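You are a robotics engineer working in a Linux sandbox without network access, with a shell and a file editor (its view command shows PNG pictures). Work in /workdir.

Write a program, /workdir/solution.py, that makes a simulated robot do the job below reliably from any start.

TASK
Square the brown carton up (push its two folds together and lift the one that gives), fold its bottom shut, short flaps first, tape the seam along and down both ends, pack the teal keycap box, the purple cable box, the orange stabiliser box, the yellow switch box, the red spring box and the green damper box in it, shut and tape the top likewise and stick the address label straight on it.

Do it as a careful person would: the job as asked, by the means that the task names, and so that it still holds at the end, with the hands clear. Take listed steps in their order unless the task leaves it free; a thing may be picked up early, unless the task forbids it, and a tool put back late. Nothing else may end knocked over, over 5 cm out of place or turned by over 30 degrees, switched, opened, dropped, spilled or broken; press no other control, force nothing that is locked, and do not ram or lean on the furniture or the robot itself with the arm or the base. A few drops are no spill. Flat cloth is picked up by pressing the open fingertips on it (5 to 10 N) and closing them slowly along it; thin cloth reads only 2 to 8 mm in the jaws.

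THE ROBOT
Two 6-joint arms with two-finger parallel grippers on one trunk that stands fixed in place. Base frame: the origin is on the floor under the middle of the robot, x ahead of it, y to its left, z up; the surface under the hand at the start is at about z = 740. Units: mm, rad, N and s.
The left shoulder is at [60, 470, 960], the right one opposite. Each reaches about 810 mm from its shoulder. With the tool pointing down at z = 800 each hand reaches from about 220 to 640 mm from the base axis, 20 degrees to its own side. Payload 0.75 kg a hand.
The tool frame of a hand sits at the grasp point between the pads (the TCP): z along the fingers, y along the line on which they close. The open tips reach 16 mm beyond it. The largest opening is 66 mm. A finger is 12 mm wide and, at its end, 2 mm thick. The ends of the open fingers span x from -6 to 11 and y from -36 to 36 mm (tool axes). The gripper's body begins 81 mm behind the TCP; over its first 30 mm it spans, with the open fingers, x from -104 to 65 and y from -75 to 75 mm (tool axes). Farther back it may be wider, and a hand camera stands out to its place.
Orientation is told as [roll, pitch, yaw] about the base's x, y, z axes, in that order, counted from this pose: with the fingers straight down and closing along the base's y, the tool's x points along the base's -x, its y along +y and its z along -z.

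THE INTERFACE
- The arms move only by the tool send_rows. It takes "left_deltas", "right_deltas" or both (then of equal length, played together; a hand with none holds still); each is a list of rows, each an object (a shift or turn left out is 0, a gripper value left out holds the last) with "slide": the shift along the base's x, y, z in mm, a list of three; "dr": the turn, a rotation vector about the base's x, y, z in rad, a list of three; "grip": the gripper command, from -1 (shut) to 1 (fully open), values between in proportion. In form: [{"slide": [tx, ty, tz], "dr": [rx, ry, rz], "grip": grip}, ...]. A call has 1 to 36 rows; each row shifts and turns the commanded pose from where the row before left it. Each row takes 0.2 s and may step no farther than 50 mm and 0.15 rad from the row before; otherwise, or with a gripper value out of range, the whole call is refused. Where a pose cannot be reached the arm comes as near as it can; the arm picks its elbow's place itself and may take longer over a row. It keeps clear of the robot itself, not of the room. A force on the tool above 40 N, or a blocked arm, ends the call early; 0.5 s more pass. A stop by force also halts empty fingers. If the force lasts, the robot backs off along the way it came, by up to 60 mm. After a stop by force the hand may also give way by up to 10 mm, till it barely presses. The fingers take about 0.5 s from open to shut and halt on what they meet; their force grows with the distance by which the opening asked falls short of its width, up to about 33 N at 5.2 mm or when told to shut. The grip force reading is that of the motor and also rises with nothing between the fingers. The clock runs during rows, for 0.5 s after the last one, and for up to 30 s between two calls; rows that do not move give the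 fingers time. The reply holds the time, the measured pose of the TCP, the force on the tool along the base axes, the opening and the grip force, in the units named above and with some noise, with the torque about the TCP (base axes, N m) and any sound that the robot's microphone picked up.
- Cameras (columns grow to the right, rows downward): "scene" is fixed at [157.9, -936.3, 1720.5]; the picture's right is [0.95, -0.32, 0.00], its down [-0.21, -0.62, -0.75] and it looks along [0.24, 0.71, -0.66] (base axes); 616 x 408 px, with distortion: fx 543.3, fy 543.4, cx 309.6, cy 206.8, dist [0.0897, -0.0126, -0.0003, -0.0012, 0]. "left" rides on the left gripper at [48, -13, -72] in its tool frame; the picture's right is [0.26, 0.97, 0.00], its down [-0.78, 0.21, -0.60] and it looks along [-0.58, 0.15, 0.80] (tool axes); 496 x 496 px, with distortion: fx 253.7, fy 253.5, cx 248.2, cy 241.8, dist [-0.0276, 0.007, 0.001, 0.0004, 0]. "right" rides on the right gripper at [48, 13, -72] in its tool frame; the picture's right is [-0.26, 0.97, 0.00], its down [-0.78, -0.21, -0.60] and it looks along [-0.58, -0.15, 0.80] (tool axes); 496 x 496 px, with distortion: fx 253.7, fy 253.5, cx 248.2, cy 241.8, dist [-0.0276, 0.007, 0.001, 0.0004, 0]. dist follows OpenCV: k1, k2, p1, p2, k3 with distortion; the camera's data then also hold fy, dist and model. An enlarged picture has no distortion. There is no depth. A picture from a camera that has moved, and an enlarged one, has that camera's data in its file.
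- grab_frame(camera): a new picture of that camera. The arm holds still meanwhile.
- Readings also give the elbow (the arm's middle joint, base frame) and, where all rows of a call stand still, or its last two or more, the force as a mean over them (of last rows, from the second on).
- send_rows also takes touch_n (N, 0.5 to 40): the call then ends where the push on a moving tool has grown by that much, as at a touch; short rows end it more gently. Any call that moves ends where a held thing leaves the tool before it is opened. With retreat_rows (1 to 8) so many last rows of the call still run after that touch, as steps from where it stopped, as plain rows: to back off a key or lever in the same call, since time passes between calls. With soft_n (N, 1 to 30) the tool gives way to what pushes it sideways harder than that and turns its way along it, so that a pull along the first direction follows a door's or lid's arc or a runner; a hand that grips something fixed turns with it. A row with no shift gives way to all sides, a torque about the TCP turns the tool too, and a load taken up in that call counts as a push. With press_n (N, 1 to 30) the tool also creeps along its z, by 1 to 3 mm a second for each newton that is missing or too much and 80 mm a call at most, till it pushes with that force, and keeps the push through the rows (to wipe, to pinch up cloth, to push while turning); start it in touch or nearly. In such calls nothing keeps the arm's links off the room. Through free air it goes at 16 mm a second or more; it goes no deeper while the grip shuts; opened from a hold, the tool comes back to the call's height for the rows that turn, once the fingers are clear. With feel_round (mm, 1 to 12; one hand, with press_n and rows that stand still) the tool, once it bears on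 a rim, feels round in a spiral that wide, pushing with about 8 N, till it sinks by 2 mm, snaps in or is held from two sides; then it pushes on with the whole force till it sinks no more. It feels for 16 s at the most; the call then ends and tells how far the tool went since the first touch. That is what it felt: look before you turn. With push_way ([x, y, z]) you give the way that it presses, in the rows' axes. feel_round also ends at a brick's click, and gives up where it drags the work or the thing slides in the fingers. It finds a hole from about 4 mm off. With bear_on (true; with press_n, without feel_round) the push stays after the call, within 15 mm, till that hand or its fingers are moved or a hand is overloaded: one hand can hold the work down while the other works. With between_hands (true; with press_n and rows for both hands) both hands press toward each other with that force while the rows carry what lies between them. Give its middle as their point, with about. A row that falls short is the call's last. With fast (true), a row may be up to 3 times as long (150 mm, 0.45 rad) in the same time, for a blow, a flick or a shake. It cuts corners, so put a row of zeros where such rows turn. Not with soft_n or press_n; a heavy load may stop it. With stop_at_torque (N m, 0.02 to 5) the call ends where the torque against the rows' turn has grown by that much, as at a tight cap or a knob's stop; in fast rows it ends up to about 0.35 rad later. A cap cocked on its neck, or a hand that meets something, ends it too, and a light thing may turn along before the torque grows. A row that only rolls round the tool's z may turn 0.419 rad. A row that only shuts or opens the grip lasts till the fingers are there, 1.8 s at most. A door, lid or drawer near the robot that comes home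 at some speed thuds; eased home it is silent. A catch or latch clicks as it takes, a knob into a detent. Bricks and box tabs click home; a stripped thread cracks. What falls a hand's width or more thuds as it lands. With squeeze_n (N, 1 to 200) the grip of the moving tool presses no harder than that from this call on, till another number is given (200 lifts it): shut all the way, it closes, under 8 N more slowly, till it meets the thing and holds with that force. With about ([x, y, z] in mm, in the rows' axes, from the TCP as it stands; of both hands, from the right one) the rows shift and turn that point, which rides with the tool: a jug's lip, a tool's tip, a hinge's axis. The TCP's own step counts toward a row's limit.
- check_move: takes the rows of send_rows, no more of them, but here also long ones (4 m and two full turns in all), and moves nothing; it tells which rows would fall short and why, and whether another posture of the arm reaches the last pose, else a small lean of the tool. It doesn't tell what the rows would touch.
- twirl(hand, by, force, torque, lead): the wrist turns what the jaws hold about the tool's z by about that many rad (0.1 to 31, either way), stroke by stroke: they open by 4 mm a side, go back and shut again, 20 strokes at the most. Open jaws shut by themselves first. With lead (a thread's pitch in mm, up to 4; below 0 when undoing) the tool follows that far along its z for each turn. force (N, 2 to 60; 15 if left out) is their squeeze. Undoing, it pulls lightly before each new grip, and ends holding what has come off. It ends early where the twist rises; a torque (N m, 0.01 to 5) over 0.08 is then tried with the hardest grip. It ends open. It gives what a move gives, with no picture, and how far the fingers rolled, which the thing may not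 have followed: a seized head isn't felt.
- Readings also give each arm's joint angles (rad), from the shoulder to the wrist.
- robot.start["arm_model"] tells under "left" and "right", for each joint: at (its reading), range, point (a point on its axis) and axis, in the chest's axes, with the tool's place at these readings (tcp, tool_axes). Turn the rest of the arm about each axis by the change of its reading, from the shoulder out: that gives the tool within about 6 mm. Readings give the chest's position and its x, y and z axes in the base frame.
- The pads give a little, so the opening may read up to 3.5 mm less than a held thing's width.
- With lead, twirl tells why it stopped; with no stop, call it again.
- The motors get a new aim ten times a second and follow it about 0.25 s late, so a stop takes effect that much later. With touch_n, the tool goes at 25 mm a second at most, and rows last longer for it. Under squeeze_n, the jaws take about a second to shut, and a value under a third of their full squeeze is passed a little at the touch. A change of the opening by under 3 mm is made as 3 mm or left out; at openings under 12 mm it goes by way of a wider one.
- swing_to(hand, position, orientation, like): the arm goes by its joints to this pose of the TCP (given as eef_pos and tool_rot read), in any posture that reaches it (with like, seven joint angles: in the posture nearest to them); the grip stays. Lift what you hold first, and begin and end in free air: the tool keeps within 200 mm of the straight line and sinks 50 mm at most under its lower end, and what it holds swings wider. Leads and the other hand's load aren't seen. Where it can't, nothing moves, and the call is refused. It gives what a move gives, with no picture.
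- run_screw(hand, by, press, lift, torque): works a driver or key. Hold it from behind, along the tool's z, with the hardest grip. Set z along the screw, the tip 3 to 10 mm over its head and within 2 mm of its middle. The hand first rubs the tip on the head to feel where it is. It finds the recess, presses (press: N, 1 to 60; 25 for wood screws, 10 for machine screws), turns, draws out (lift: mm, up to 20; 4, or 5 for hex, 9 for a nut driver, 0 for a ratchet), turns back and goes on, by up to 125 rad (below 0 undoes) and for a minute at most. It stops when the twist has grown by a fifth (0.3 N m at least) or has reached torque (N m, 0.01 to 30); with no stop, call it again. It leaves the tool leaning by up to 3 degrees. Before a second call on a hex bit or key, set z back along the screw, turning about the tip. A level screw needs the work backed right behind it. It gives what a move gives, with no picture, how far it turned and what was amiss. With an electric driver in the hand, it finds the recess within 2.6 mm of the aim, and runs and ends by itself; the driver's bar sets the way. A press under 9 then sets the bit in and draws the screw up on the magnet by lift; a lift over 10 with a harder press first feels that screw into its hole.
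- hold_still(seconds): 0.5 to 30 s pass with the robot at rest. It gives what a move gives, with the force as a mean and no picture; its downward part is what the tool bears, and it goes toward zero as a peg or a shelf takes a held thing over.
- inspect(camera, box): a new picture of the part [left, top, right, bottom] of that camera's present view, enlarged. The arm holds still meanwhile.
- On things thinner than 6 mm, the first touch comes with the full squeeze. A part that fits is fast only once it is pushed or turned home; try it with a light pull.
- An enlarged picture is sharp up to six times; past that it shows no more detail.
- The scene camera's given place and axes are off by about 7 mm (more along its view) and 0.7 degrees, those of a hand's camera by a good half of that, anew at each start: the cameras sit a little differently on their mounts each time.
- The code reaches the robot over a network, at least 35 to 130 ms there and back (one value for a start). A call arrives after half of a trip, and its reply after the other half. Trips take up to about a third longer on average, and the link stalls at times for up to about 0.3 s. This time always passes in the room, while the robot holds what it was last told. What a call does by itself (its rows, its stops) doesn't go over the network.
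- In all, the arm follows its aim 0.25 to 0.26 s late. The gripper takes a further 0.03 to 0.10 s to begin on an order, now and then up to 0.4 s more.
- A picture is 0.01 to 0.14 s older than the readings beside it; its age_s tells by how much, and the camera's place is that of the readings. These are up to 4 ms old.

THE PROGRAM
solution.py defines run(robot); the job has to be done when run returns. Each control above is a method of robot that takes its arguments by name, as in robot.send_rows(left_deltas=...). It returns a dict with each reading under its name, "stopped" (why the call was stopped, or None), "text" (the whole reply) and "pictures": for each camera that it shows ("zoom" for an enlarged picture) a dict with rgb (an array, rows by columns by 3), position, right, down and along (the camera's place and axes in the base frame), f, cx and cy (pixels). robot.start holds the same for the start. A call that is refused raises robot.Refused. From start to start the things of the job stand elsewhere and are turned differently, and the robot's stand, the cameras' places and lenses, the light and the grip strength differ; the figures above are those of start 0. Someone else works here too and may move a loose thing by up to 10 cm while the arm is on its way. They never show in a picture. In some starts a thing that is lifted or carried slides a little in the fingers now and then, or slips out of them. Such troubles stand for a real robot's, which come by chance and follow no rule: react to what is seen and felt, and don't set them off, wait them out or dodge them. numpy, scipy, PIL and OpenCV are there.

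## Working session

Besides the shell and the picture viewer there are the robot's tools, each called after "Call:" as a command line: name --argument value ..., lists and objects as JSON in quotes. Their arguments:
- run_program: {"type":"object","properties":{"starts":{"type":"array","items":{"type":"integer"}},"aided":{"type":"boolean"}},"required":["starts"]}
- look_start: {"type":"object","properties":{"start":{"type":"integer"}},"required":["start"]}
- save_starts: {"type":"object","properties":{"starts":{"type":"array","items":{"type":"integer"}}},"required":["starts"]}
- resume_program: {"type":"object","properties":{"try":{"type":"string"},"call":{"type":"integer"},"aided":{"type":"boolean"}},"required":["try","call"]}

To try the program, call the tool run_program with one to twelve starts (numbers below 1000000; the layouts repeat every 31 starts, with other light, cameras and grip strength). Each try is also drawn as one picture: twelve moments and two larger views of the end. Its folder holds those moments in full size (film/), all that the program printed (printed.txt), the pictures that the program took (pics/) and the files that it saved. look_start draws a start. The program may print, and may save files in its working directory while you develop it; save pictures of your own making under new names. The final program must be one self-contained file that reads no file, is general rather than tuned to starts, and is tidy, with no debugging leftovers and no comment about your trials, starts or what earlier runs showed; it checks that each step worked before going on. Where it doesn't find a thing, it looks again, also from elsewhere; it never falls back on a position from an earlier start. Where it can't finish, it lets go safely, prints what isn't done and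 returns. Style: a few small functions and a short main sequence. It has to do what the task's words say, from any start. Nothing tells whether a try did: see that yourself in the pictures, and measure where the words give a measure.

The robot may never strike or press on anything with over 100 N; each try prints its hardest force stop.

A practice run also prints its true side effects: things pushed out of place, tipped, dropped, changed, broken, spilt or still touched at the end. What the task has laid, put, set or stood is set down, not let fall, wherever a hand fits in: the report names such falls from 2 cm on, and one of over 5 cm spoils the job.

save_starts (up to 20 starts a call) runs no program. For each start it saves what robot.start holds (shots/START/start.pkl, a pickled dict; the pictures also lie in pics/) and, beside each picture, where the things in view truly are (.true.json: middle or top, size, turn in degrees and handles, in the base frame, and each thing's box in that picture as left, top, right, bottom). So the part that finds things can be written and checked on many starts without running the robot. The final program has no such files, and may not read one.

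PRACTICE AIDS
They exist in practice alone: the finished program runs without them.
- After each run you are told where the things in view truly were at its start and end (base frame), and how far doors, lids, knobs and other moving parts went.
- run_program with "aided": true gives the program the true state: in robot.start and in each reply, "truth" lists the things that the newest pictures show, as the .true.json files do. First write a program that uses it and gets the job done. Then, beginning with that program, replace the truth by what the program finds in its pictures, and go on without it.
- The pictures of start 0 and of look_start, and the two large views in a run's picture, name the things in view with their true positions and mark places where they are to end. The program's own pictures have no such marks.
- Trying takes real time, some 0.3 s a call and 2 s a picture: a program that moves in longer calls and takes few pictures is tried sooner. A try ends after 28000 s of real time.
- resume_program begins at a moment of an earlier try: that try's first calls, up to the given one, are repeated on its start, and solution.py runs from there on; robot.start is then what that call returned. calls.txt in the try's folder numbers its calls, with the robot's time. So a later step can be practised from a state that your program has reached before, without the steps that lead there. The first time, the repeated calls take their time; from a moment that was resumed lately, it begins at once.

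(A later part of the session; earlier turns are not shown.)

Call:
run_program --starts '[2,3,4,6,7]' --aided true

```text
start 2: the program ran to its end; ended at 925 s after 378 calls; force stops 0; side effects: none; picture: runs/098_start2/film.png
truly, at the start (base frame, mm): brown carton middle [376.0, 165.0, 742.0], turned -85.0 degrees; teal keycap box middle [328.0, 344.0, 758.0], turned 179.0 degrees; brown carton inside top [334.0, 161.0, 823.0], turned -85.0 degrees; purple cable box middle [608.0, 115.0, 758.0], turned -82.0 degrees; orange stabiliser box middle [638.0, 228.0, 758.0], turned 23.0 degrees; yellow switch box middle [320.0, 410.0, 758.0], turned 163.0 degrees; red spring box middle [523.0, 438.0, 758.0], turned -42.0 degrees; green damper box middle [616.0, 514.0, 758.0], turned 168.0 degrees; address label middle [511.0, -350.0, 815.0], turned -90.0 degrees; brown carton back bottom flap middle [300.0, -2.0, 751.0], turned to 0.0 degrees (shut 90.0, open 0.0); brown carton back wall middle [388.0, 5.0, 751.0], turned to 178.0 degrees (shut 90.0, open 0.0); brown carton front bottom flap middle [287.0, 158.0, 742.0], turned to 0.0 degrees (shut 90.0, open 0.0); brown carton back top flap middle [477.0, 13.0, 751.0], turned to 0.0 degrees (shut 90.0, open 0.0); brown carton left bottom flap middle [288.0, 193.0, 748.0], turned to 0.0 degrees (shut 90.0, open 0.0); brown carton left wall middle [373.0, 200.0, 748.0], turned to 2.0 degrees (shut 90.0, open 0.0); blue tape gun middle [445.0, -221.0, 769.0], turned 10.0 degrees
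truly, at the end (base frame, mm): brown carton middle [354.0, -41.0, 790.0], turned 165.0 degrees; teal keycap box middle [441.0, 56.0, 765.0], turned -18.0 degrees; brown carton inside top [375.0, 38.0, 748.0], turned 165.0 degrees; purple cable box middle [427.0, -4.0, 765.0], turned 165.0 degrees; orange stabiliser box middle [350.0, 45.0, 764.0], turned -103.0 degrees; yellow switch box middle [438.0, 52.0, 801.0], turned -15.0 degrees; red spring box middle [440.0, 47.0, 837.0], turned 166.0 degrees; green damper box middle [616.0, 514.0, 758.0], turned 168.0 degrees; address label middle [511.0, -350.0, 815.0], turned -90.0 degrees; brown carton left top flap middle [485.0, 10.0, 875.0], turned to -0.3 degrees (shut 90.0, open 0.0); brown carton front top flap middle [345.0, -74.0, 860.0], turned to -56.9 degrees (shut 90.0, open 0.0); brown carton back top flap middle [398.0, 152.0, 861.0], turned to -55.4 degrees (shut 90.0, open 0.0); brown carton right top flap middle [259.0, 69.0, 875.0], turned to 0.0 degrees (shut 90.0, open 0.0); brown carton left wall middle [485.0, 10.0, 790.0], turned to 87.6 degrees (shut 90.0, open 0.0); brown carton back wall middle [389.0, 119.0, 790.0], turned to 92.4 degrees (shut 90.0, open 0.0); brown carton left bottom flap middle [445.0, 18.0, 745.0], turned to 89.8 degrees (shut 90.0, open 0.0)
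truly, parts that move: brown carton back bottom flap turns from 90 (shut) to 0 (open) degrees: 0 at the start, -2.1 to 90.3 on the way, 90 at the end; brown carton back wall turns from 90 (shut) to 0 (open) degrees: 178 at the start, 45 to 178 on the way, 92.4 at the end; brown carton front bottom flap turns from 90 (shut) to 0 (open) degrees: 0 at the start, -1.5 to 90.3 on the way, 90.1 at the end; brown carton back top flap turns from 90 (shut) to 0 (open) degrees: 0 at the start, -96.7 to 0.7 on the way, -55.4 at the end; brown carton left bottom flap turns from 90 (shut) to 0 (open) degrees: 0 at the start, 0 to 148.4 on the way, 89.8 at the end; brown carton left wall turns from 90 (shut) to 0 (open) degrees: 2 at the start, 2 to 97 on the way, 87.6 at the end; brown carton left top flap turns from 90 (shut) to 0 (open) degrees: 0 at the start, -0.3 to 0 on the way, -0.3 at the end; brown carton front top flap turns from 90 (shut) to 0 (open) degrees: 0 at the start, -98.5 to 0.2 on the way, -56.9 at the end
 [-57.  -1. -48.  -0.] [0.98] | err [-0.96 -1.73 -1.03] [-0.01 -0.01 -0.34] skew 88 ft-56
  776 == 14 pack the yellow box done at call 309
  792   carton [374.  36. 789. -15.] skew 92 [-57.  -2. -47.  -1.] [0.92] | err [-1.31 -0.81 -1.64] [-0.24  0.23  0.33] skew 86 ft-56
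  799    >> 321 heard: thud
  800 MISHAP at call 322 put:178 < pack:486 < <lambda>:572
Mishap: dropped on purpose
  813   carton [374.  37. 790. -15.] skew 92 [-58.  -1. -56.  -1.] [0.86] | err [-0.52 -1.06  0.5 ] [-0.01 -0.08 -0.31] skew 87 bt-55 ft-56 lt0 rb89
  819   note red [445.  38. 782.] err [  4.15  -7.86 -55.38] -0.3
  822 MISHAP at call 332 require:15 < recheck:102 < approach:154 < take:164 < pack:485 < <lambda>:572
Mishap: the red thing is gone
  832   carton [374.  37. 791. -15.] skew 92 [-58.  -0. -56.  -1.] [0.86] | err [-0.58 -1.14  1.33] [-0.01 -0.08 -0.32] skew 87 bt-55 ft-56 lt0 rb89
  839   note red [445.  38. 782.] err [  4.42  -7.51 -54.9 ] -0.3
  842 MISHAP at call 341 require:15 < recheck:102 < approach:154 < take:164 < pack:485 < <lambda>:572
Mishap: the red thing is gone
  852   carton [374.  37. 791. -15.] skew 92 [-58.  -0. -56.  -1.] [0.89] | err [-0.57 -1.4   1.27] [-0.01 -0.08 -0.28] skew 87 bt-55 ft-56 lt0 rb89
  859   note red [445.  39. 782.] err [  4.14  -6.64 -55.37] -0.0
  862 MISHAP at call 350 require:15 < recheck:102 < approach:154 < take:164 < pack:485 < <lambda>:572
Mishap: the red thing is gone
  872   carton [374.  37. 791. -15.] skew 92 [-58.  -0. -56.  -1.] [0.87] | err [-0.73 -1.64  1.11] [-0.01 -0.08 -0.24] skew 87 bt-55 ft-56 lt0 rb89
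  879   note red [445.  38. 782.] err [  3.99  -7.8  -55.15] -0.4
  882 MISHAP at call 359 require:15 < recheck:102 < approach:154 < take:164 < pack:485 < <lambda>:572
Mishap: the red thing is gone
  893   carton [374.  37. 792. -15.] skew 92 [-59.   0. -57.  -1.] [0.87] | err [-0.41 -1.16  1.78] [-0.01 -0.08 -0.27] skew 87 bt-55 ft-56 lt0 rb89
  899   note red [445.  38. 781.] err [  4.08  -7.25 -55.51] -0.6
  902 MISHAP at call 368 require:15 < recheck:102 < approach:154 < take:164 < pack:485 < <lambda>:572
Mishap: the red thing is gone
  913   carton [374.  37. 792. -15.] skew 92 [-58.  -0. -56.  -1.] [0.86] | err [-0.58 -1.34  1.71] [-0.01 -0.08 -0.23] skew 87 bt-55 ft-56 lt0 rb89
  919   note red [444.  38. 781.] err [  3.6   -7.7  -55.62] -0.3
  922 MISHAP at call 377 require:15 < recheck:102 < approach:154 < take:164 < pack:485 < <lambda>:572
Mishap: the red thing is gone
  922 GAVE UP pack the red box

start 3: the program ran to its end; ended at 1071 s after 431 calls; force stops 0; side effects: none; picture: runs/098_start3/film.png
truly, at the start (base frame, mm): brown carton middle [316.0, 54.0, 742.0], turned -65.0 degrees; teal keycap box middle [408.0, 425.0, 758.0], turned -162.0 degrees; brown carton inside top [278.0, 35.0, 823.0], turned -65.0 degrees; purple cable box middle [499.0, 286.0, 758.0], turned -112.0 degrees; orange stabiliser box middle [507.0, 156.0, 758.0], turned -99.0 degrees; yellow switch box middle [325.0, 333.0, 758.0], turned 9.0 degrees; red spring box middle [408.0, 296.0, 758.0], turned 49.0 degrees; green damper box middle [526.0, 429.0, 758.0], turned 120.0 degrees; address label middle [477.0, -401.0, 815.0], turned -92.0 degrees; brown carton front bottom flap middle [236.0, 15.0, 742.0], turned to 0.0 degrees (shut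 90.0, open 0.0); brown carton left bottom flap middle [225.0, 49.0, 748.0], turned to 0.0 degrees (shut 90.0, open 0.0); brown carton back bottom flap middle [305.0, -129.0, 751.0], turned to 0.0 degrees (shut 90.0, open 0.0); brown carton left wall middle [301.0, 85.0, 748.0], turned to 2.0 degrees (shut 90.0, open 0.0); brown carton back wall middle [385.0, -91.0, 751.0], turned to 178.0 degrees (shut 90.0, open 0.0); brown carton right bottom flap middle [323.0, -159.0, 745.0], turned to -0.0 degrees (shut 90.0, open 0.0); brown carton front top flap middle [397.0, 92.0, 742.0], turned to 0.0 degrees (shut 90.0, open 0.0)
truly, at the end (base frame, mm): brown carton middle [342.0, -42.0, 790.0], turned 166.0 degrees; address label middle [374.0, -6.0, 840.0], turned -104.0 degrees; label feeder middle [504.0, -401.0, 777.0], turned -92.0 degrees; blue tape gun middle [434.0, -267.0, 769.0], turned 9.0 degrees
truly, parts that move: brown carton front bottom flap turns from 90 (shut) to 0 (open) degrees: 0 at the start, -1.2 to 90.3 on the way, 90 at the end; brown carton left bottom flap turns from 90 (shut) to 0 (open) degrees: 0 at the start, 0 to 148.9 on the way, 89.7 at the end; brown carton back bottom flap turns from 90 (shut) to 0 (open) degrees: 0 at the start, -2.1 to 90.3 on the way, 90 at the end; brown carton left wall turns from 90 (shut) to 0 (open) degrees: 2 at the start, 2 to 96.5 on the way, 89.7 at the end; brown carton back wall turns from 90 (shut) to 0 (open) degrees: 178 at the start, 45 to 178 on the way, 90.3 at the end; brown carton right bottom flap turns from 90 (shut) to 0 (open) degrees: -0 at the start, -0 to 149.2 on the way, 89.7 at the end; brown carton front top flap turns from 90 (shut) to 0 (open) degrees: 0 at the start, -99.3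 to 90.3 on the way, 90.2 at the end; brown carton left top flap turns from 90 (shut) to 0 (open) degrees: 0 at the start, -0.9 to 99.9 on the way, 89.9 at the end
 done at call 205
  531   carton [364.  39. 791. -15.] skew 93 [ 0. -1. -3.  0.] [0.79, 0.18] | err [1.47 0.57 1.31] [ 0.    0.03 -0.22] skew 88 bb90 bt0 fb90 ft0 lb89
  531 == 9 turn the carton over done at call 215
  568   carton [364.  40. 793. -15.] skew 93 [-57.  -1. -56.   0.] [0.74, 0.7, 0.51, 0.42] | err [2.26 1.74 2.9 ] [ 0.06 -0.08 -0.24] skew 88 bt-55 fb90 ft-57 rb89
  568 == 10 open it wide done at call 225
  583   carton [364.  40. 792. -15.] skew 92 [-57.  -1. -50.  -0.] [0.95] | err [2.87 1.93 2.  ] [-0.07  0.02 -0.43] skew 88 ft-57
  602 == 11 pack the teal box done at call 242
  620   carton [365.  45. 792. -14.] skew 92 [-57.  -2. -49.  -0.] [0.91]
  640 == 12 pack the purple box done at call 260
  659   carton [366.  45. 792. -15.] skew 92 [-57.  -2. -50.  -0.] [0.91]
  675 == 13 pack the orange box done at call 277
  689   carton [368.  45. 792. -15.] skew 92 [-57.  -2. -50.  -0.] [0.9] | err [1.68 3.32 1.13] [-0.26  0.28  0.61] skew 86 ft-56
  702 == 14 pack the yellow box done at call 293
  717   carton [367.  44. 792. -14.] skew 92 [-56.  -2. -49.  -0.] [0.87] | err [1.4  1.9  1.65] [ 0.04 -0.01  0.29] skew 87 bt-55 ft-56 lt0
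  730 == 15 pack the red box done at call 309
  744 MISHAP at call 317 take:168 < pack:485 < <lambda>:572
Mishap: the fingers missed the green thing
  752   carton [367.  44. 793. -15.] skew 92 [-56.  -2. -55.   0.] [0.72] | err [1.57 2.07 2.93] [ 0.1  -0.12  0.07] skew 87 bt-55 fb90 ft-56 lt0 rb89
  778   carton [368.  44. 793. -15.] skew 92 [-58.  -2. -52.  -0.] [0.88] | err [1.76 2.55 2.95] [-0.26  0.28  0.55] skew 86 ft-56
  791 == 16 pack the green box done at call 342
  798   carton [368.  44. 795. -15.] skew 93 [-58.  -1. -55.   0.] [0.7] | err [2.5 1.8 4.8] [-0.   -0.1  -0.28] skew 87 bt-55 ft-56 lt0 rb89
  878   carton [363.  37. 793. -14.] skew 91 [49. 92. 51. 92.] [0.82, 0.68, 0.69, 0.5] | err [1.68 0.64 2.67] [ 0.08 -0.02 -0.4 ] skew 90 bt51 fb90 ft47 lt87 rt87
  878 == 17 shut the top done at call 363
  897   carton [362.  38. 793. -14.] skew 90 [50. 92. 53. 92.] [0.81] | err [0.49 1.52 2.64] [-0.    0.01 -0.28] skew 90 bt51 ft47 lt87 rt87
  956    >> 391 heard: rip, snap
  966   carton [363.  39. 793. -14.] skew 90 [90. 92. 90. 92.] [0.88] | err [1.33 2.21 3.  ] [0.02 0.   0.01] skew 90 bt90 ft90 lt90 rt90
  970 == 18 tape the top done at call 397
  983 == 19 put the tape gun back done at call 403
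 1042 == 20 stick the label on done at call 423
 1071 == 21 smooth it down done at call 431
 1071 END

start 4: the program ran to its end; ended at 1092 s after 418 calls; force stops 2, the hardest at 40 N; side effects: none; picture: runs/098_start4/film.png
truly, at the start (base frame, mm): brown carton middle [319.0, 117.0, 742.0], turned -81.0 degrees; teal keycap box middle [323.0, 316.0, 758.0], turned 137.0 degrees; brown carton inside top [277.0, 110.0, 823.0], turned -81.0 degrees; purple cable box middle [444.0, 320.0, 758.0], turned -85.0 degrees; orange stabiliser box middle [585.0, 220.0, 758.0], turned -176.0 degrees; yellow switch box middle [511.0, 508.0, 758.0], turned 147.0 degrees; red spring box middle [429.0, 425.0, 758.0], turned 167.0 degrees; green damper box middle [524.0, 395.0, 758.0], turned -41.0 degrees; address label middle [482.0, -417.0, 815.0], turned -90.0 degrees; brown carton back bottom flap middle [256.0, -55.0, 751.0], turned to 0.0 degrees (shut 90.0, open 0.0); brown carton back wall middle [343.0, -41.0, 751.0], turned to 178.0 degrees (shut 90.0, open 0.0); brown carton front bottom flap middle [231.0, 103.0, 742.0], turned to 0.0 degrees (shut 90.0, open 0.0); brown carton left bottom flap middle [229.0, 138.0, 748.0], turned to 0.0 degrees (shut 90.0, open 0.0); brown carton left wall middle [313.0, 152.0, 748.0], turned to 2.0 degrees (shut 90.0, open 0.0); brown carton back top flap middle [431.0, -27.0, 751.0], turned to 0.0 degrees (shut 90.0, open 0.0); brown carton front top flap middle [406.0, 131.0, 742.0], turned to 0.0 degrees (shut 90.0, open 0.0)
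truly, at the end (base frame, mm): brown carton middle [339.0, -34.0, 790.0], turned 164.0 degrees; address label middle [375.0, 0.0, 840.0], turned -106.0 degrees; label feeder middle [508.0, -417.0, 777.0], turned -90.0 degrees; blue tape gun middle [416.0, -266.0, 769.0], turned 9.0 degrees
truly, parts that move: brown carton back bottom flap turns from 90 (shut) to 0 (open) degrees: 0 at the start, -2.2 to 90.3 on the way, 90 at the end; brown carton back wall turns from 90 (shut) to 0 (open) degrees: 178 at the start, 45 to 178 on the way, 92.4 at the end; brown carton front bottom flap turns from 90 (shut) to 0 (open) degrees: 0 at the start, 0 to 90.3 on the way, 90 at the end; brown carton left bottom flap turns from 90 (shut) to 0 (open) degrees: 0 at the start, 0 to 148.6 on the way, 89.7 at the end; brown carton left wall turns from 90 (shut) to 0 (open) degrees: 2 at the start, 2 to 96.2 on the way, 87.6 at the end; brown carton back top flap turns from 90 (shut) to 0 (open) degrees: 0 at the start, -96.6 to 90.3 on the way, 90.1 at the end; brown carton front top flap turns from 90 (shut) to 0 (open) degrees: 0 at the start, -100.5 to 90.3 on the way, 90.2 at the end; brown carton left top flap turns from 90 (shut) to 0 (open) degrees: 0 at the start, 0 to 99.9 on the way, 89.9 at the end
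8.  -0.] [0.93]
  664 == 14 pack the yellow box done at call 262
  683   carton [369.  47. 790. -12.] skew 92 [-58.  -2. -49.  -0.] [0.89] | err [ 7.21  1.92 -0.35] [ 0.02  0.05 -0.08] skew 88 bt-55 ft-57
  700 == 15 pack the red box done at call 278
  716   carton [369.  47. 789. -12.] skew 92 [-57.  -2. -48.  -1.] [0.91] | err [ 7.14  2.2  -0.64] [ 0.02  0.05 -0.07] skew 88 bt-55 ft-57
  728 == 16 pack the green box done at call 294
  733   carton [368.  46. 792. -12.] skew 92 [-58.  -0. -54.   0.] [0.76] | err [5.91 0.96 1.6 ] [ 0.01 -0.11  0.11] skew 88 bt-55 ft-57 rb89
  816   carton [372.  43. 791. -15.] skew 92 [49. 92. 51. 92.] [0.93, 0.77, 0.74, 0.49] | err [6.18 0.55 0.99] [-0.02 -0.01 -0.48] skew 88 bb90 bt50 fb90 ft48 lt88 rt88
  816 == 17 shut the top done at call 315
  836   carton [373.  42. 791. -15.] skew 92 [48. 92. 54. 92.] [0.91] | err [ 7.06 -0.07  0.62] [ 0.01 -0.03 -0.04] skew 88 bt50 ft48 lt88 rt88
  856    >> 333 stopped in row 5 (right hand): the force on the tool passed its limit at 40 N (the readings are from after the stop); the commande
  856 MISHAP at call 333 roll:393 < start_tape:399 < tape:429
Mishap: stopped in row 5 (right hand): the force on the tool passed its limit at 40 N (the readings are from after the stop)
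  870    >> 337 heard: snap
  870    >> 337 stopped in row 4 (right hand): the force on the tool passed its limit at 40 N (the readings are from after the stop); the commande
  870 MISHAP at call 337 put:176 < put_back:191 < let_go:208 < recover:252
Mishap: stopped in row 4 (right hand): the force on the tool passed its limit at 40 N (the readings are from after the stop)
  894   carton [364.  45. 791. -17.] skew 93 [48. 92. 51. 92.] [0.92] | err [ 6.04 -0.42  1.02] [-0.    0.02 -0.37] skew 87 bb90 bt50 fb90 ft47 lt88 rt88
  911   carton [365.  44. 790. -17.] skew 93 [48. 92. 51. 92.] [0.94] | err [ 6.98 -1.38  0.51] [ 0.   -0.01 -0.15] skew 87 bt50 ft47 lt88 rt88
  972    >> 376 heard: rip, snap, rip
  973    >> 377 heard: snap
  984   carton [371.  43. 792. -17.] skew 93 [90. 92. 90. 92.] [0.82] | err [ 8.11 -2.08  1.73] [-0.1   0.03 -0.4 ] skew 88 bb90 bt90 ft90 lt90 rt90
  988 == 18 tape the top done at call 383
 1001 == 19 put the tape gun back done at call 389
 1033    >> 400 right hand out of reach, approached as far as the arm can: row 16 (row 16: the arm can't take that pose from this posture; short b
 1062 == 20 stick the label on done at call 410
 1092 == 21 smooth it down done at call 418
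 1092 END

start 6: the program ran to its end; ended at 1147 s after 463 calls; force stops 11, the hardest at 40 N; side effects: post gun is still touched; picture: runs/098_start6/film.png
truly, at the start (base frame, mm): brown carton middle [337.0, 52.0, 742.0], turned -87.0 degrees; teal keycap box middle [314.0, 396.0, 758.0], turned 144.0 degrees; brown carton inside top [295.0, 50.0, 823.0], turned -87.0 degrees; purple cable box middle [383.0, 276.0, 758.0], turned -16.0 degrees; orange stabiliser box middle [531.0, 407.0, 758.0], turned 33.0 degrees; yellow switch box middle [425.0, 363.0, 758.0], turned 40.0 degrees; red spring box middle [499.0, 273.0, 758.0], turned 85.0 degrees; green damper box middle [516.0, 75.0, 758.0], turned -108.0 degrees; address label middle [472.0, -472.0, 815.0], turned -86.0 degrees; brown carton back bottom flap middle [255.0, -112.0, 751.0], turned to 0.0 degrees (shut 90.0, open 0.0); brown carton back wall middle [344.0, -107.0, 751.0], turned to 178.0 degrees (shut 90.0, open 0.0); brown carton front bottom flap middle [248.0, 48.0, 742.0], turned to 0.0 degrees (shut 90.0, open 0.0); brown carton left bottom flap middle [250.0, 83.0, 748.0], turned to 0.0 degrees (shut 90.0, open 0.0); brown carton left wall middle [335.0, 87.0, 748.0], turned to 2.0 degrees (shut 90.0, open 0.0); brown carton right bottom flap middle [261.0, -147.0, 745.0], turned to -0.0 degrees (shut 90.0, open 0.0); brown carton right wall middle [346.0, -143.0, 745.0], turned to 2.0 degrees (shut 90.0, open 0.0)
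truly, at the end (base frame, mm): brown carton middle [341.0, -36.0, 790.0], turned 163.0 degrees; red spring box middle [423.0, 0.0, 801.0], turned -20.0 degrees; green damper box middle [366.0, 47.0, 799.0], turned -106.0 degrees; address label middle [472.0, -472.0, 815.0], turned -86.0 degrees; blue tape gun middle [537.0, -122.0, 958.0], turned -89.0 degrees; brown carton left top flap middle [436.0, 20.0, 835.0], turned to 88.1 degrees (shut 90.0, open 0.0); brown carton front top flap middle [350.0, -5.0, 863.0], turned to 51.5 degrees (shut 90.0, open 0.0); brown carton left wall middle [475.0, 8.0, 790.0], turned to 88.8 degrees (shut 90.0, open 0.0); brown carton back top flap middle [377.0, 91.0, 864.0], turned to 51.1 degrees (shut 90.0, open 0.0); brown carton left bottom flap middle [436.0, 20.0, 745.0], turned to 89.7 degrees (shut 90.0, open 0.0); brown carton front bottom flap middle [353.0, 3.0, 742.0], turned to 90.0 degrees (shut 90.0, open 0.0); brown carton right top flap middle [291.0, 66.0, 835.0], turned to 88.1 degrees (shut 90.0, open 0.0); brown carton back wall middle [387.0, 122.0, 790.0], turned to 91.2 degrees (shut 90.0, open 0.0); carton leaflet middle [810.0, -47.0, 873.0], turned -92.0 degrees; brown carton right wall middle [252.0, 78.0, 790.0], turned to 88.8 degrees (shut 90.0, open 0.0); label feeder middle [498.0, -470.0, 777.0], turned -86.0 degrees
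truly, parts that move: brown carton back bottom flap turns from 90 (shut) to 0 (open) degrees: 0 at the start, -2 to 90.3 on the way, 90 at the end; brown carton back wall turns from 90 (shut) to 0 (open) degrees: 178 at the start, 45 to 178 on the way, 91.2 at the end; brown carton front bottom flap turns from 90 (shut) to 0 (open) degrees: 0 at the start, 0 to 90.3 on the way, 90 at the end; brown carton left bottom flap turns from 90 (shut) to 0 (open) degrees: 0 at the start, 0 to 148.8 on the way, 89.7 at the end; brown carton left wall turns from 90 (shut) to 0 (open) degrees: 2 at the start, 2 to 96.6 on the way, 88.8 at the end; brown carton right bottom flap turns from 90 (shut) to 0 (open) degrees: -0 at the start, -0 to 149.2 on the way, 89.7 at the end; brown carton right wall turns from 90 (shut) to 0 (open) degrees: 2 at the start, 2 to 135 on the way, 88.8 at the end; brown carton right top flap turns from 90 (shut) to 0 (open) degrees: -0 at the start, -0 to 143.8 on the way, 88.1 at the end
9 rt88
  995   carton [358.  48. 790. -19.] skew 91 [52. 92. 52. 92.] [0.83] | err [-4.09 -1.37  0.32] [ 0.02 -0.03 -0.04] skew 89 bt51 ft51 lt88 rt88
 1016    >> 413 stopped in row 8 (right hand): the force on the tool passed its limit at 40 N (the readings are from after the stop); the commande
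 1016 MISHAP at call 413 roll:393 < start_tape:399 < tape:429
Mishap: stopped in row 8 (right hand): the force on the tool passed its limit at 40 N (the readings are from after the stop)
 1031    >> 417 heard: snap
 1031    >> 417 stopped in row 6 (right hand): the force on the tool passed its limit at 40 N (the readings are from after the stop); the commande
 1031 MISHAP at call 417 put:176 < put_back:191 < let_go:208 < recover:252
Mishap: stopped in row 6 (right hand): the force on the tool passed its limit at 40 N (the readings are from after the stop)
 1056   carton [345.  53. 790. -21.] skew 91 [52. 92. 51. 92.] [0.92] | err [-4.09 -1.56  0.05] [ 0.05 -0.12 -0.16] skew 89 bt51 fb90 ft51 lt88 rb89 rt88
 1088   carton [369.  38. 790. -15.] skew 91 [52. 92. 52. 92.] [0.93, 0.93] | err [-3.6  -1.92  0.28] [ 0.08 -0.02 -0.15] skew 89 bt51 fb90 ft51 lb89 lt88 rb89 rt88
 1108   carton [369.  38. 790. -15.] skew 91 [51. 92. 52. 92.] [0.86] | err [-3.95 -1.98  0.3 ] [ 0.01 -0.01 -0.19] skew 89 bt51 ft51 lt88 rt88
 1128    >> 456 stopped in row 3 (right hand): the force on the tool passed its limit at 40 N (the readings are from after the stop); the commande
 1128 MISHAP at call 456 roll:393 < start_tape:399 < tape:429
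Mishap: stopped in row 3 (right hand): the force on the tool passed its limit at 40 N (the readings are from after the stop)
 1134    >> 458 stopped in row 11 (right hand): the force on the tool passed its limit at 40 N (the readings are from after the stop); the command
 1142    >> 460 heard: snap
 1142    >> 460 stopped in row 3 (right hand): the force on the tool passed its limit at 40 N (the readings are from after the stop); the commande
 1142 MISHAP at call 460 put:176 < put_back:191 < let_go:208 < recover:252
Mishap: stopped in row 3 (right hand): the force on the tool passed its limit at 40 N (the readings are from after the stop)
 1142 GAVE UP tape the top
 1144    >> 461 stopped in row 10 (right hand): the force on the tool passed its limit at 40 N (the readings are from after the stop); the command
 1147    >> 463 stopped in row 4 (right hand): the force on the tool passed its limit at 40 N (the readings are from after the stop); the commande

start 7: the program ran to its end; ended at 1352 s after 509 calls; force stops 2, the hardest at 40 N; side effects: none; picture: runs/098_start7/film.png
truly, at the start (base frame, mm): brown carton middle [461.0, 85.0, 742.0], turned -93.0 degrees; teal keycap box middle [363.0, 301.0, 758.0], turned 54.0 degrees; brown carton inside top [419.0, 87.0, 823.0], turned -93.0 degrees; purple cable box middle [485.0, 293.0, 758.0], turned 18.0 degrees; orange stabiliser box middle [662.0, 217.0, 758.0], turned 53.0 degrees; yellow switch box middle [503.0, 447.0, 758.0], turned -92.0 degrees; red spring box middle [359.0, 441.0, 758.0], turned -173.0 degrees; green damper box middle [619.0, 433.0, 758.0], turned 0.0 degrees; address label middle [453.0, -418.0, 815.0], turned -86.0 degrees; brown carton back bottom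 flap middle [364.0, -70.0, 751.0], turned to 0.0 degrees (shut 90.0, open 0.0); brown carton right bottom flap middle [366.0, -105.0, 745.0], turned to -0.0 degrees (shut 90.0, open 0.0); brown carton front bottom flap middle [373.0, 90.0, 742.0], turned to 0.0 degrees (shut 90.0, open 0.0); brown carton left bottom flap middle [378.0, 124.0, 748.0], turned to 0.0 degrees (shut 90.0, open 0.0); brown carton back wall middle [453.0, -75.0, 751.0], turned to 178.0 degrees (shut 90.0, open 0.0); brown carton right wall middle [451.0, -110.0, 745.0], turned to 2.0 degrees (shut 90.0, open 0.0); brown carton left wall middle [463.0, 120.0, 748.0], turned to 2.0 degrees (shut 90.0, open 0.0)
truly, at the end (base frame, mm): brown carton middle [345.0, -41.0, 790.0], turned 162.0 degrees; address label middle [378.0, -5.0, 840.0], turned -108.0 degrees; label feeder middle [481.0, -415.0, 777.0], turned -86.0 degrees
truly, parts that move: brown carton back bottom flap turns from 90 (shut) to 0 (open) degrees: 0 at the start, -1.5 to 90.3 on the way, 90 at the end; brown carton right bottom flap turns from 90 (shut) to 0 (open) degrees: -0 at the start, -0 to 148.6 on the way, 89.7 at the end; brown carton front bottom flap turns from 90 (shut) to 0 (open) degrees: 0 at the start, 0 to 90.3 on the way, 90 at the end; brown carton left bottom flap turns from 90 (shut) to 0 (open) degrees: 0 at the start, 0 to 149.2 on the way, 89.7 at the end; brown carton back wall turns from 90 (shut) to 0 (open) degrees: 178 at the start, 45 to 178 on the way, 92.4 at the end; brown carton right wall turns from 90 (shut) to 0 (open) degrees: 2 at the start, 2 to 135 on the way, 87.6 at the end; brown carton left wall turns from 90 (shut) to 0 (open) degrees: 2 at the start, 2 to 96.6 on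 the way, 87.6 at the end; brown carton right top flap turns from 90 (shut) to 0 (open) degrees: -0 at the start, -0 to 143.9 on the way, 89.9 at the end
x done at call 334
  902   carton [385.  41. 791. -14.] skew 93 [-59.  -0. -54.   0.] [0.85] | err [1.9  6.24 0.69] [-0.29  0.28  0.11] skew 87 ft-56
  923 == 14 pack the yellow box done at call 351
  942   carton [385.  41. 791. -14.] skew 93 [-58.  -2. -54.   0.] [0.84] | err [1.63 5.56 1.47] [ 0.01 -0.02 -0.16] skew 88 bt-56 ft-56 lt-1
  961 == 15 pack the red box done at call 369
  981   carton [385.  41. 791. -13.] skew 93 [-58.  -2. -53.  -0.] [0.81]
  994 == 16 pack the green box done at call 386
  999   carton [383.  39. 793. -13.] skew 92 [-56.  -1. -56.  -0.] [0.78] | err [0.08 3.8  2.74] [ 0.   -0.12  0.47] skew 88 bt-56 ft-56 lt-1 rb89
 1080   carton [382.  35. 791. -15.] skew 92 [50. 92. 52. 92.] [0.84, 0.67, 0.66, 0.42] | err [-0.05  2.99  1.27] [-0.   -0.01  0.32] skew 88 bb90 bt50 fb90 ft49 lt88 rt88
 1080 == 17 shut the top done at call 407
 1099   carton [382.  35. 792. -15.] skew 92 [49. 92. 54. 92.] [0.96] | err [0.17 3.79 1.97] [-0.01  0.05  0.75] skew 88 bt50 ft49 rt88
 1118    >> 425 stopped in row 5 (right hand): the force on the tool passed its limit at 40 N (the readings are from after the stop); the commande
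 1118 MISHAP at call 425 roll:393 < start_tape:399 < tape:429
Mishap: stopped in row 5 (right hand): the force on the tool passed its limit at 40 N (the readings are from after the stop)
 1132    >> 429 heard: snap
 1132    >> 429 stopped in row 3 (right hand): the force on the tool passed its limit at 40 N (the readings are from after the stop); the commande
 1132 MISHAP at call 429 put:176 < put_back:191 < let_go:208 < recover:252
Mishap: stopped in row 3 (right hand): the force on the tool passed its limit at 40 N (the readings are from after the stop)
 1156   carton [371.  38. 791. -18.] skew 93 [50. 92. 51. 92.] [0.85] | err [-0.07  2.8   1.17] [-0.01 -0.06  0.25] skew 88 bt50 ft49 lt88 rb89 rt88
 1174   carton [371.  39. 792. -18.] skew 93 [50. 92. 50. 92.] [0.85] | err [0.39 3.4  1.97] [0.02 0.03 0.53] skew 88 bt50 ft49 rt88
 1236    >> 469 heard: rip, snap
 1245   carton [371.  39. 793. -18.] skew 93 [90. 92. 90. 92.] [0.87] | err [1.   3.68 2.71] [ 0.03 -0.01  0.62] skew 88 bt90 ft90 lt90 rt90
 1249 == 18 tape the top done at call 475
 1263 == 19 put the tape gun back done at call 481
 1274   note label [ 456. -416.  818.] err [ 5.82 -0.64  2.94] 0.6
 1276   note label [ 456. -416.  818.] err [ 5.66 -0.75  3.19] 0.8
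 1322 == 20 stick the label on done at call 501
 1352 == 21 smooth it down done at call 509
 1352 END
```

```bash
cd /workdir && wc -l src/* && cat src/a_core.py
```

```text
      0 src/__pycache__
    405 src/a_core.py
    284 src/b_see.py
    126 src/c_things.py
    186 src/d_ways.py
    587 src/e_job.py
   1588 totalwc: src/__pycache__: Is a directory
```

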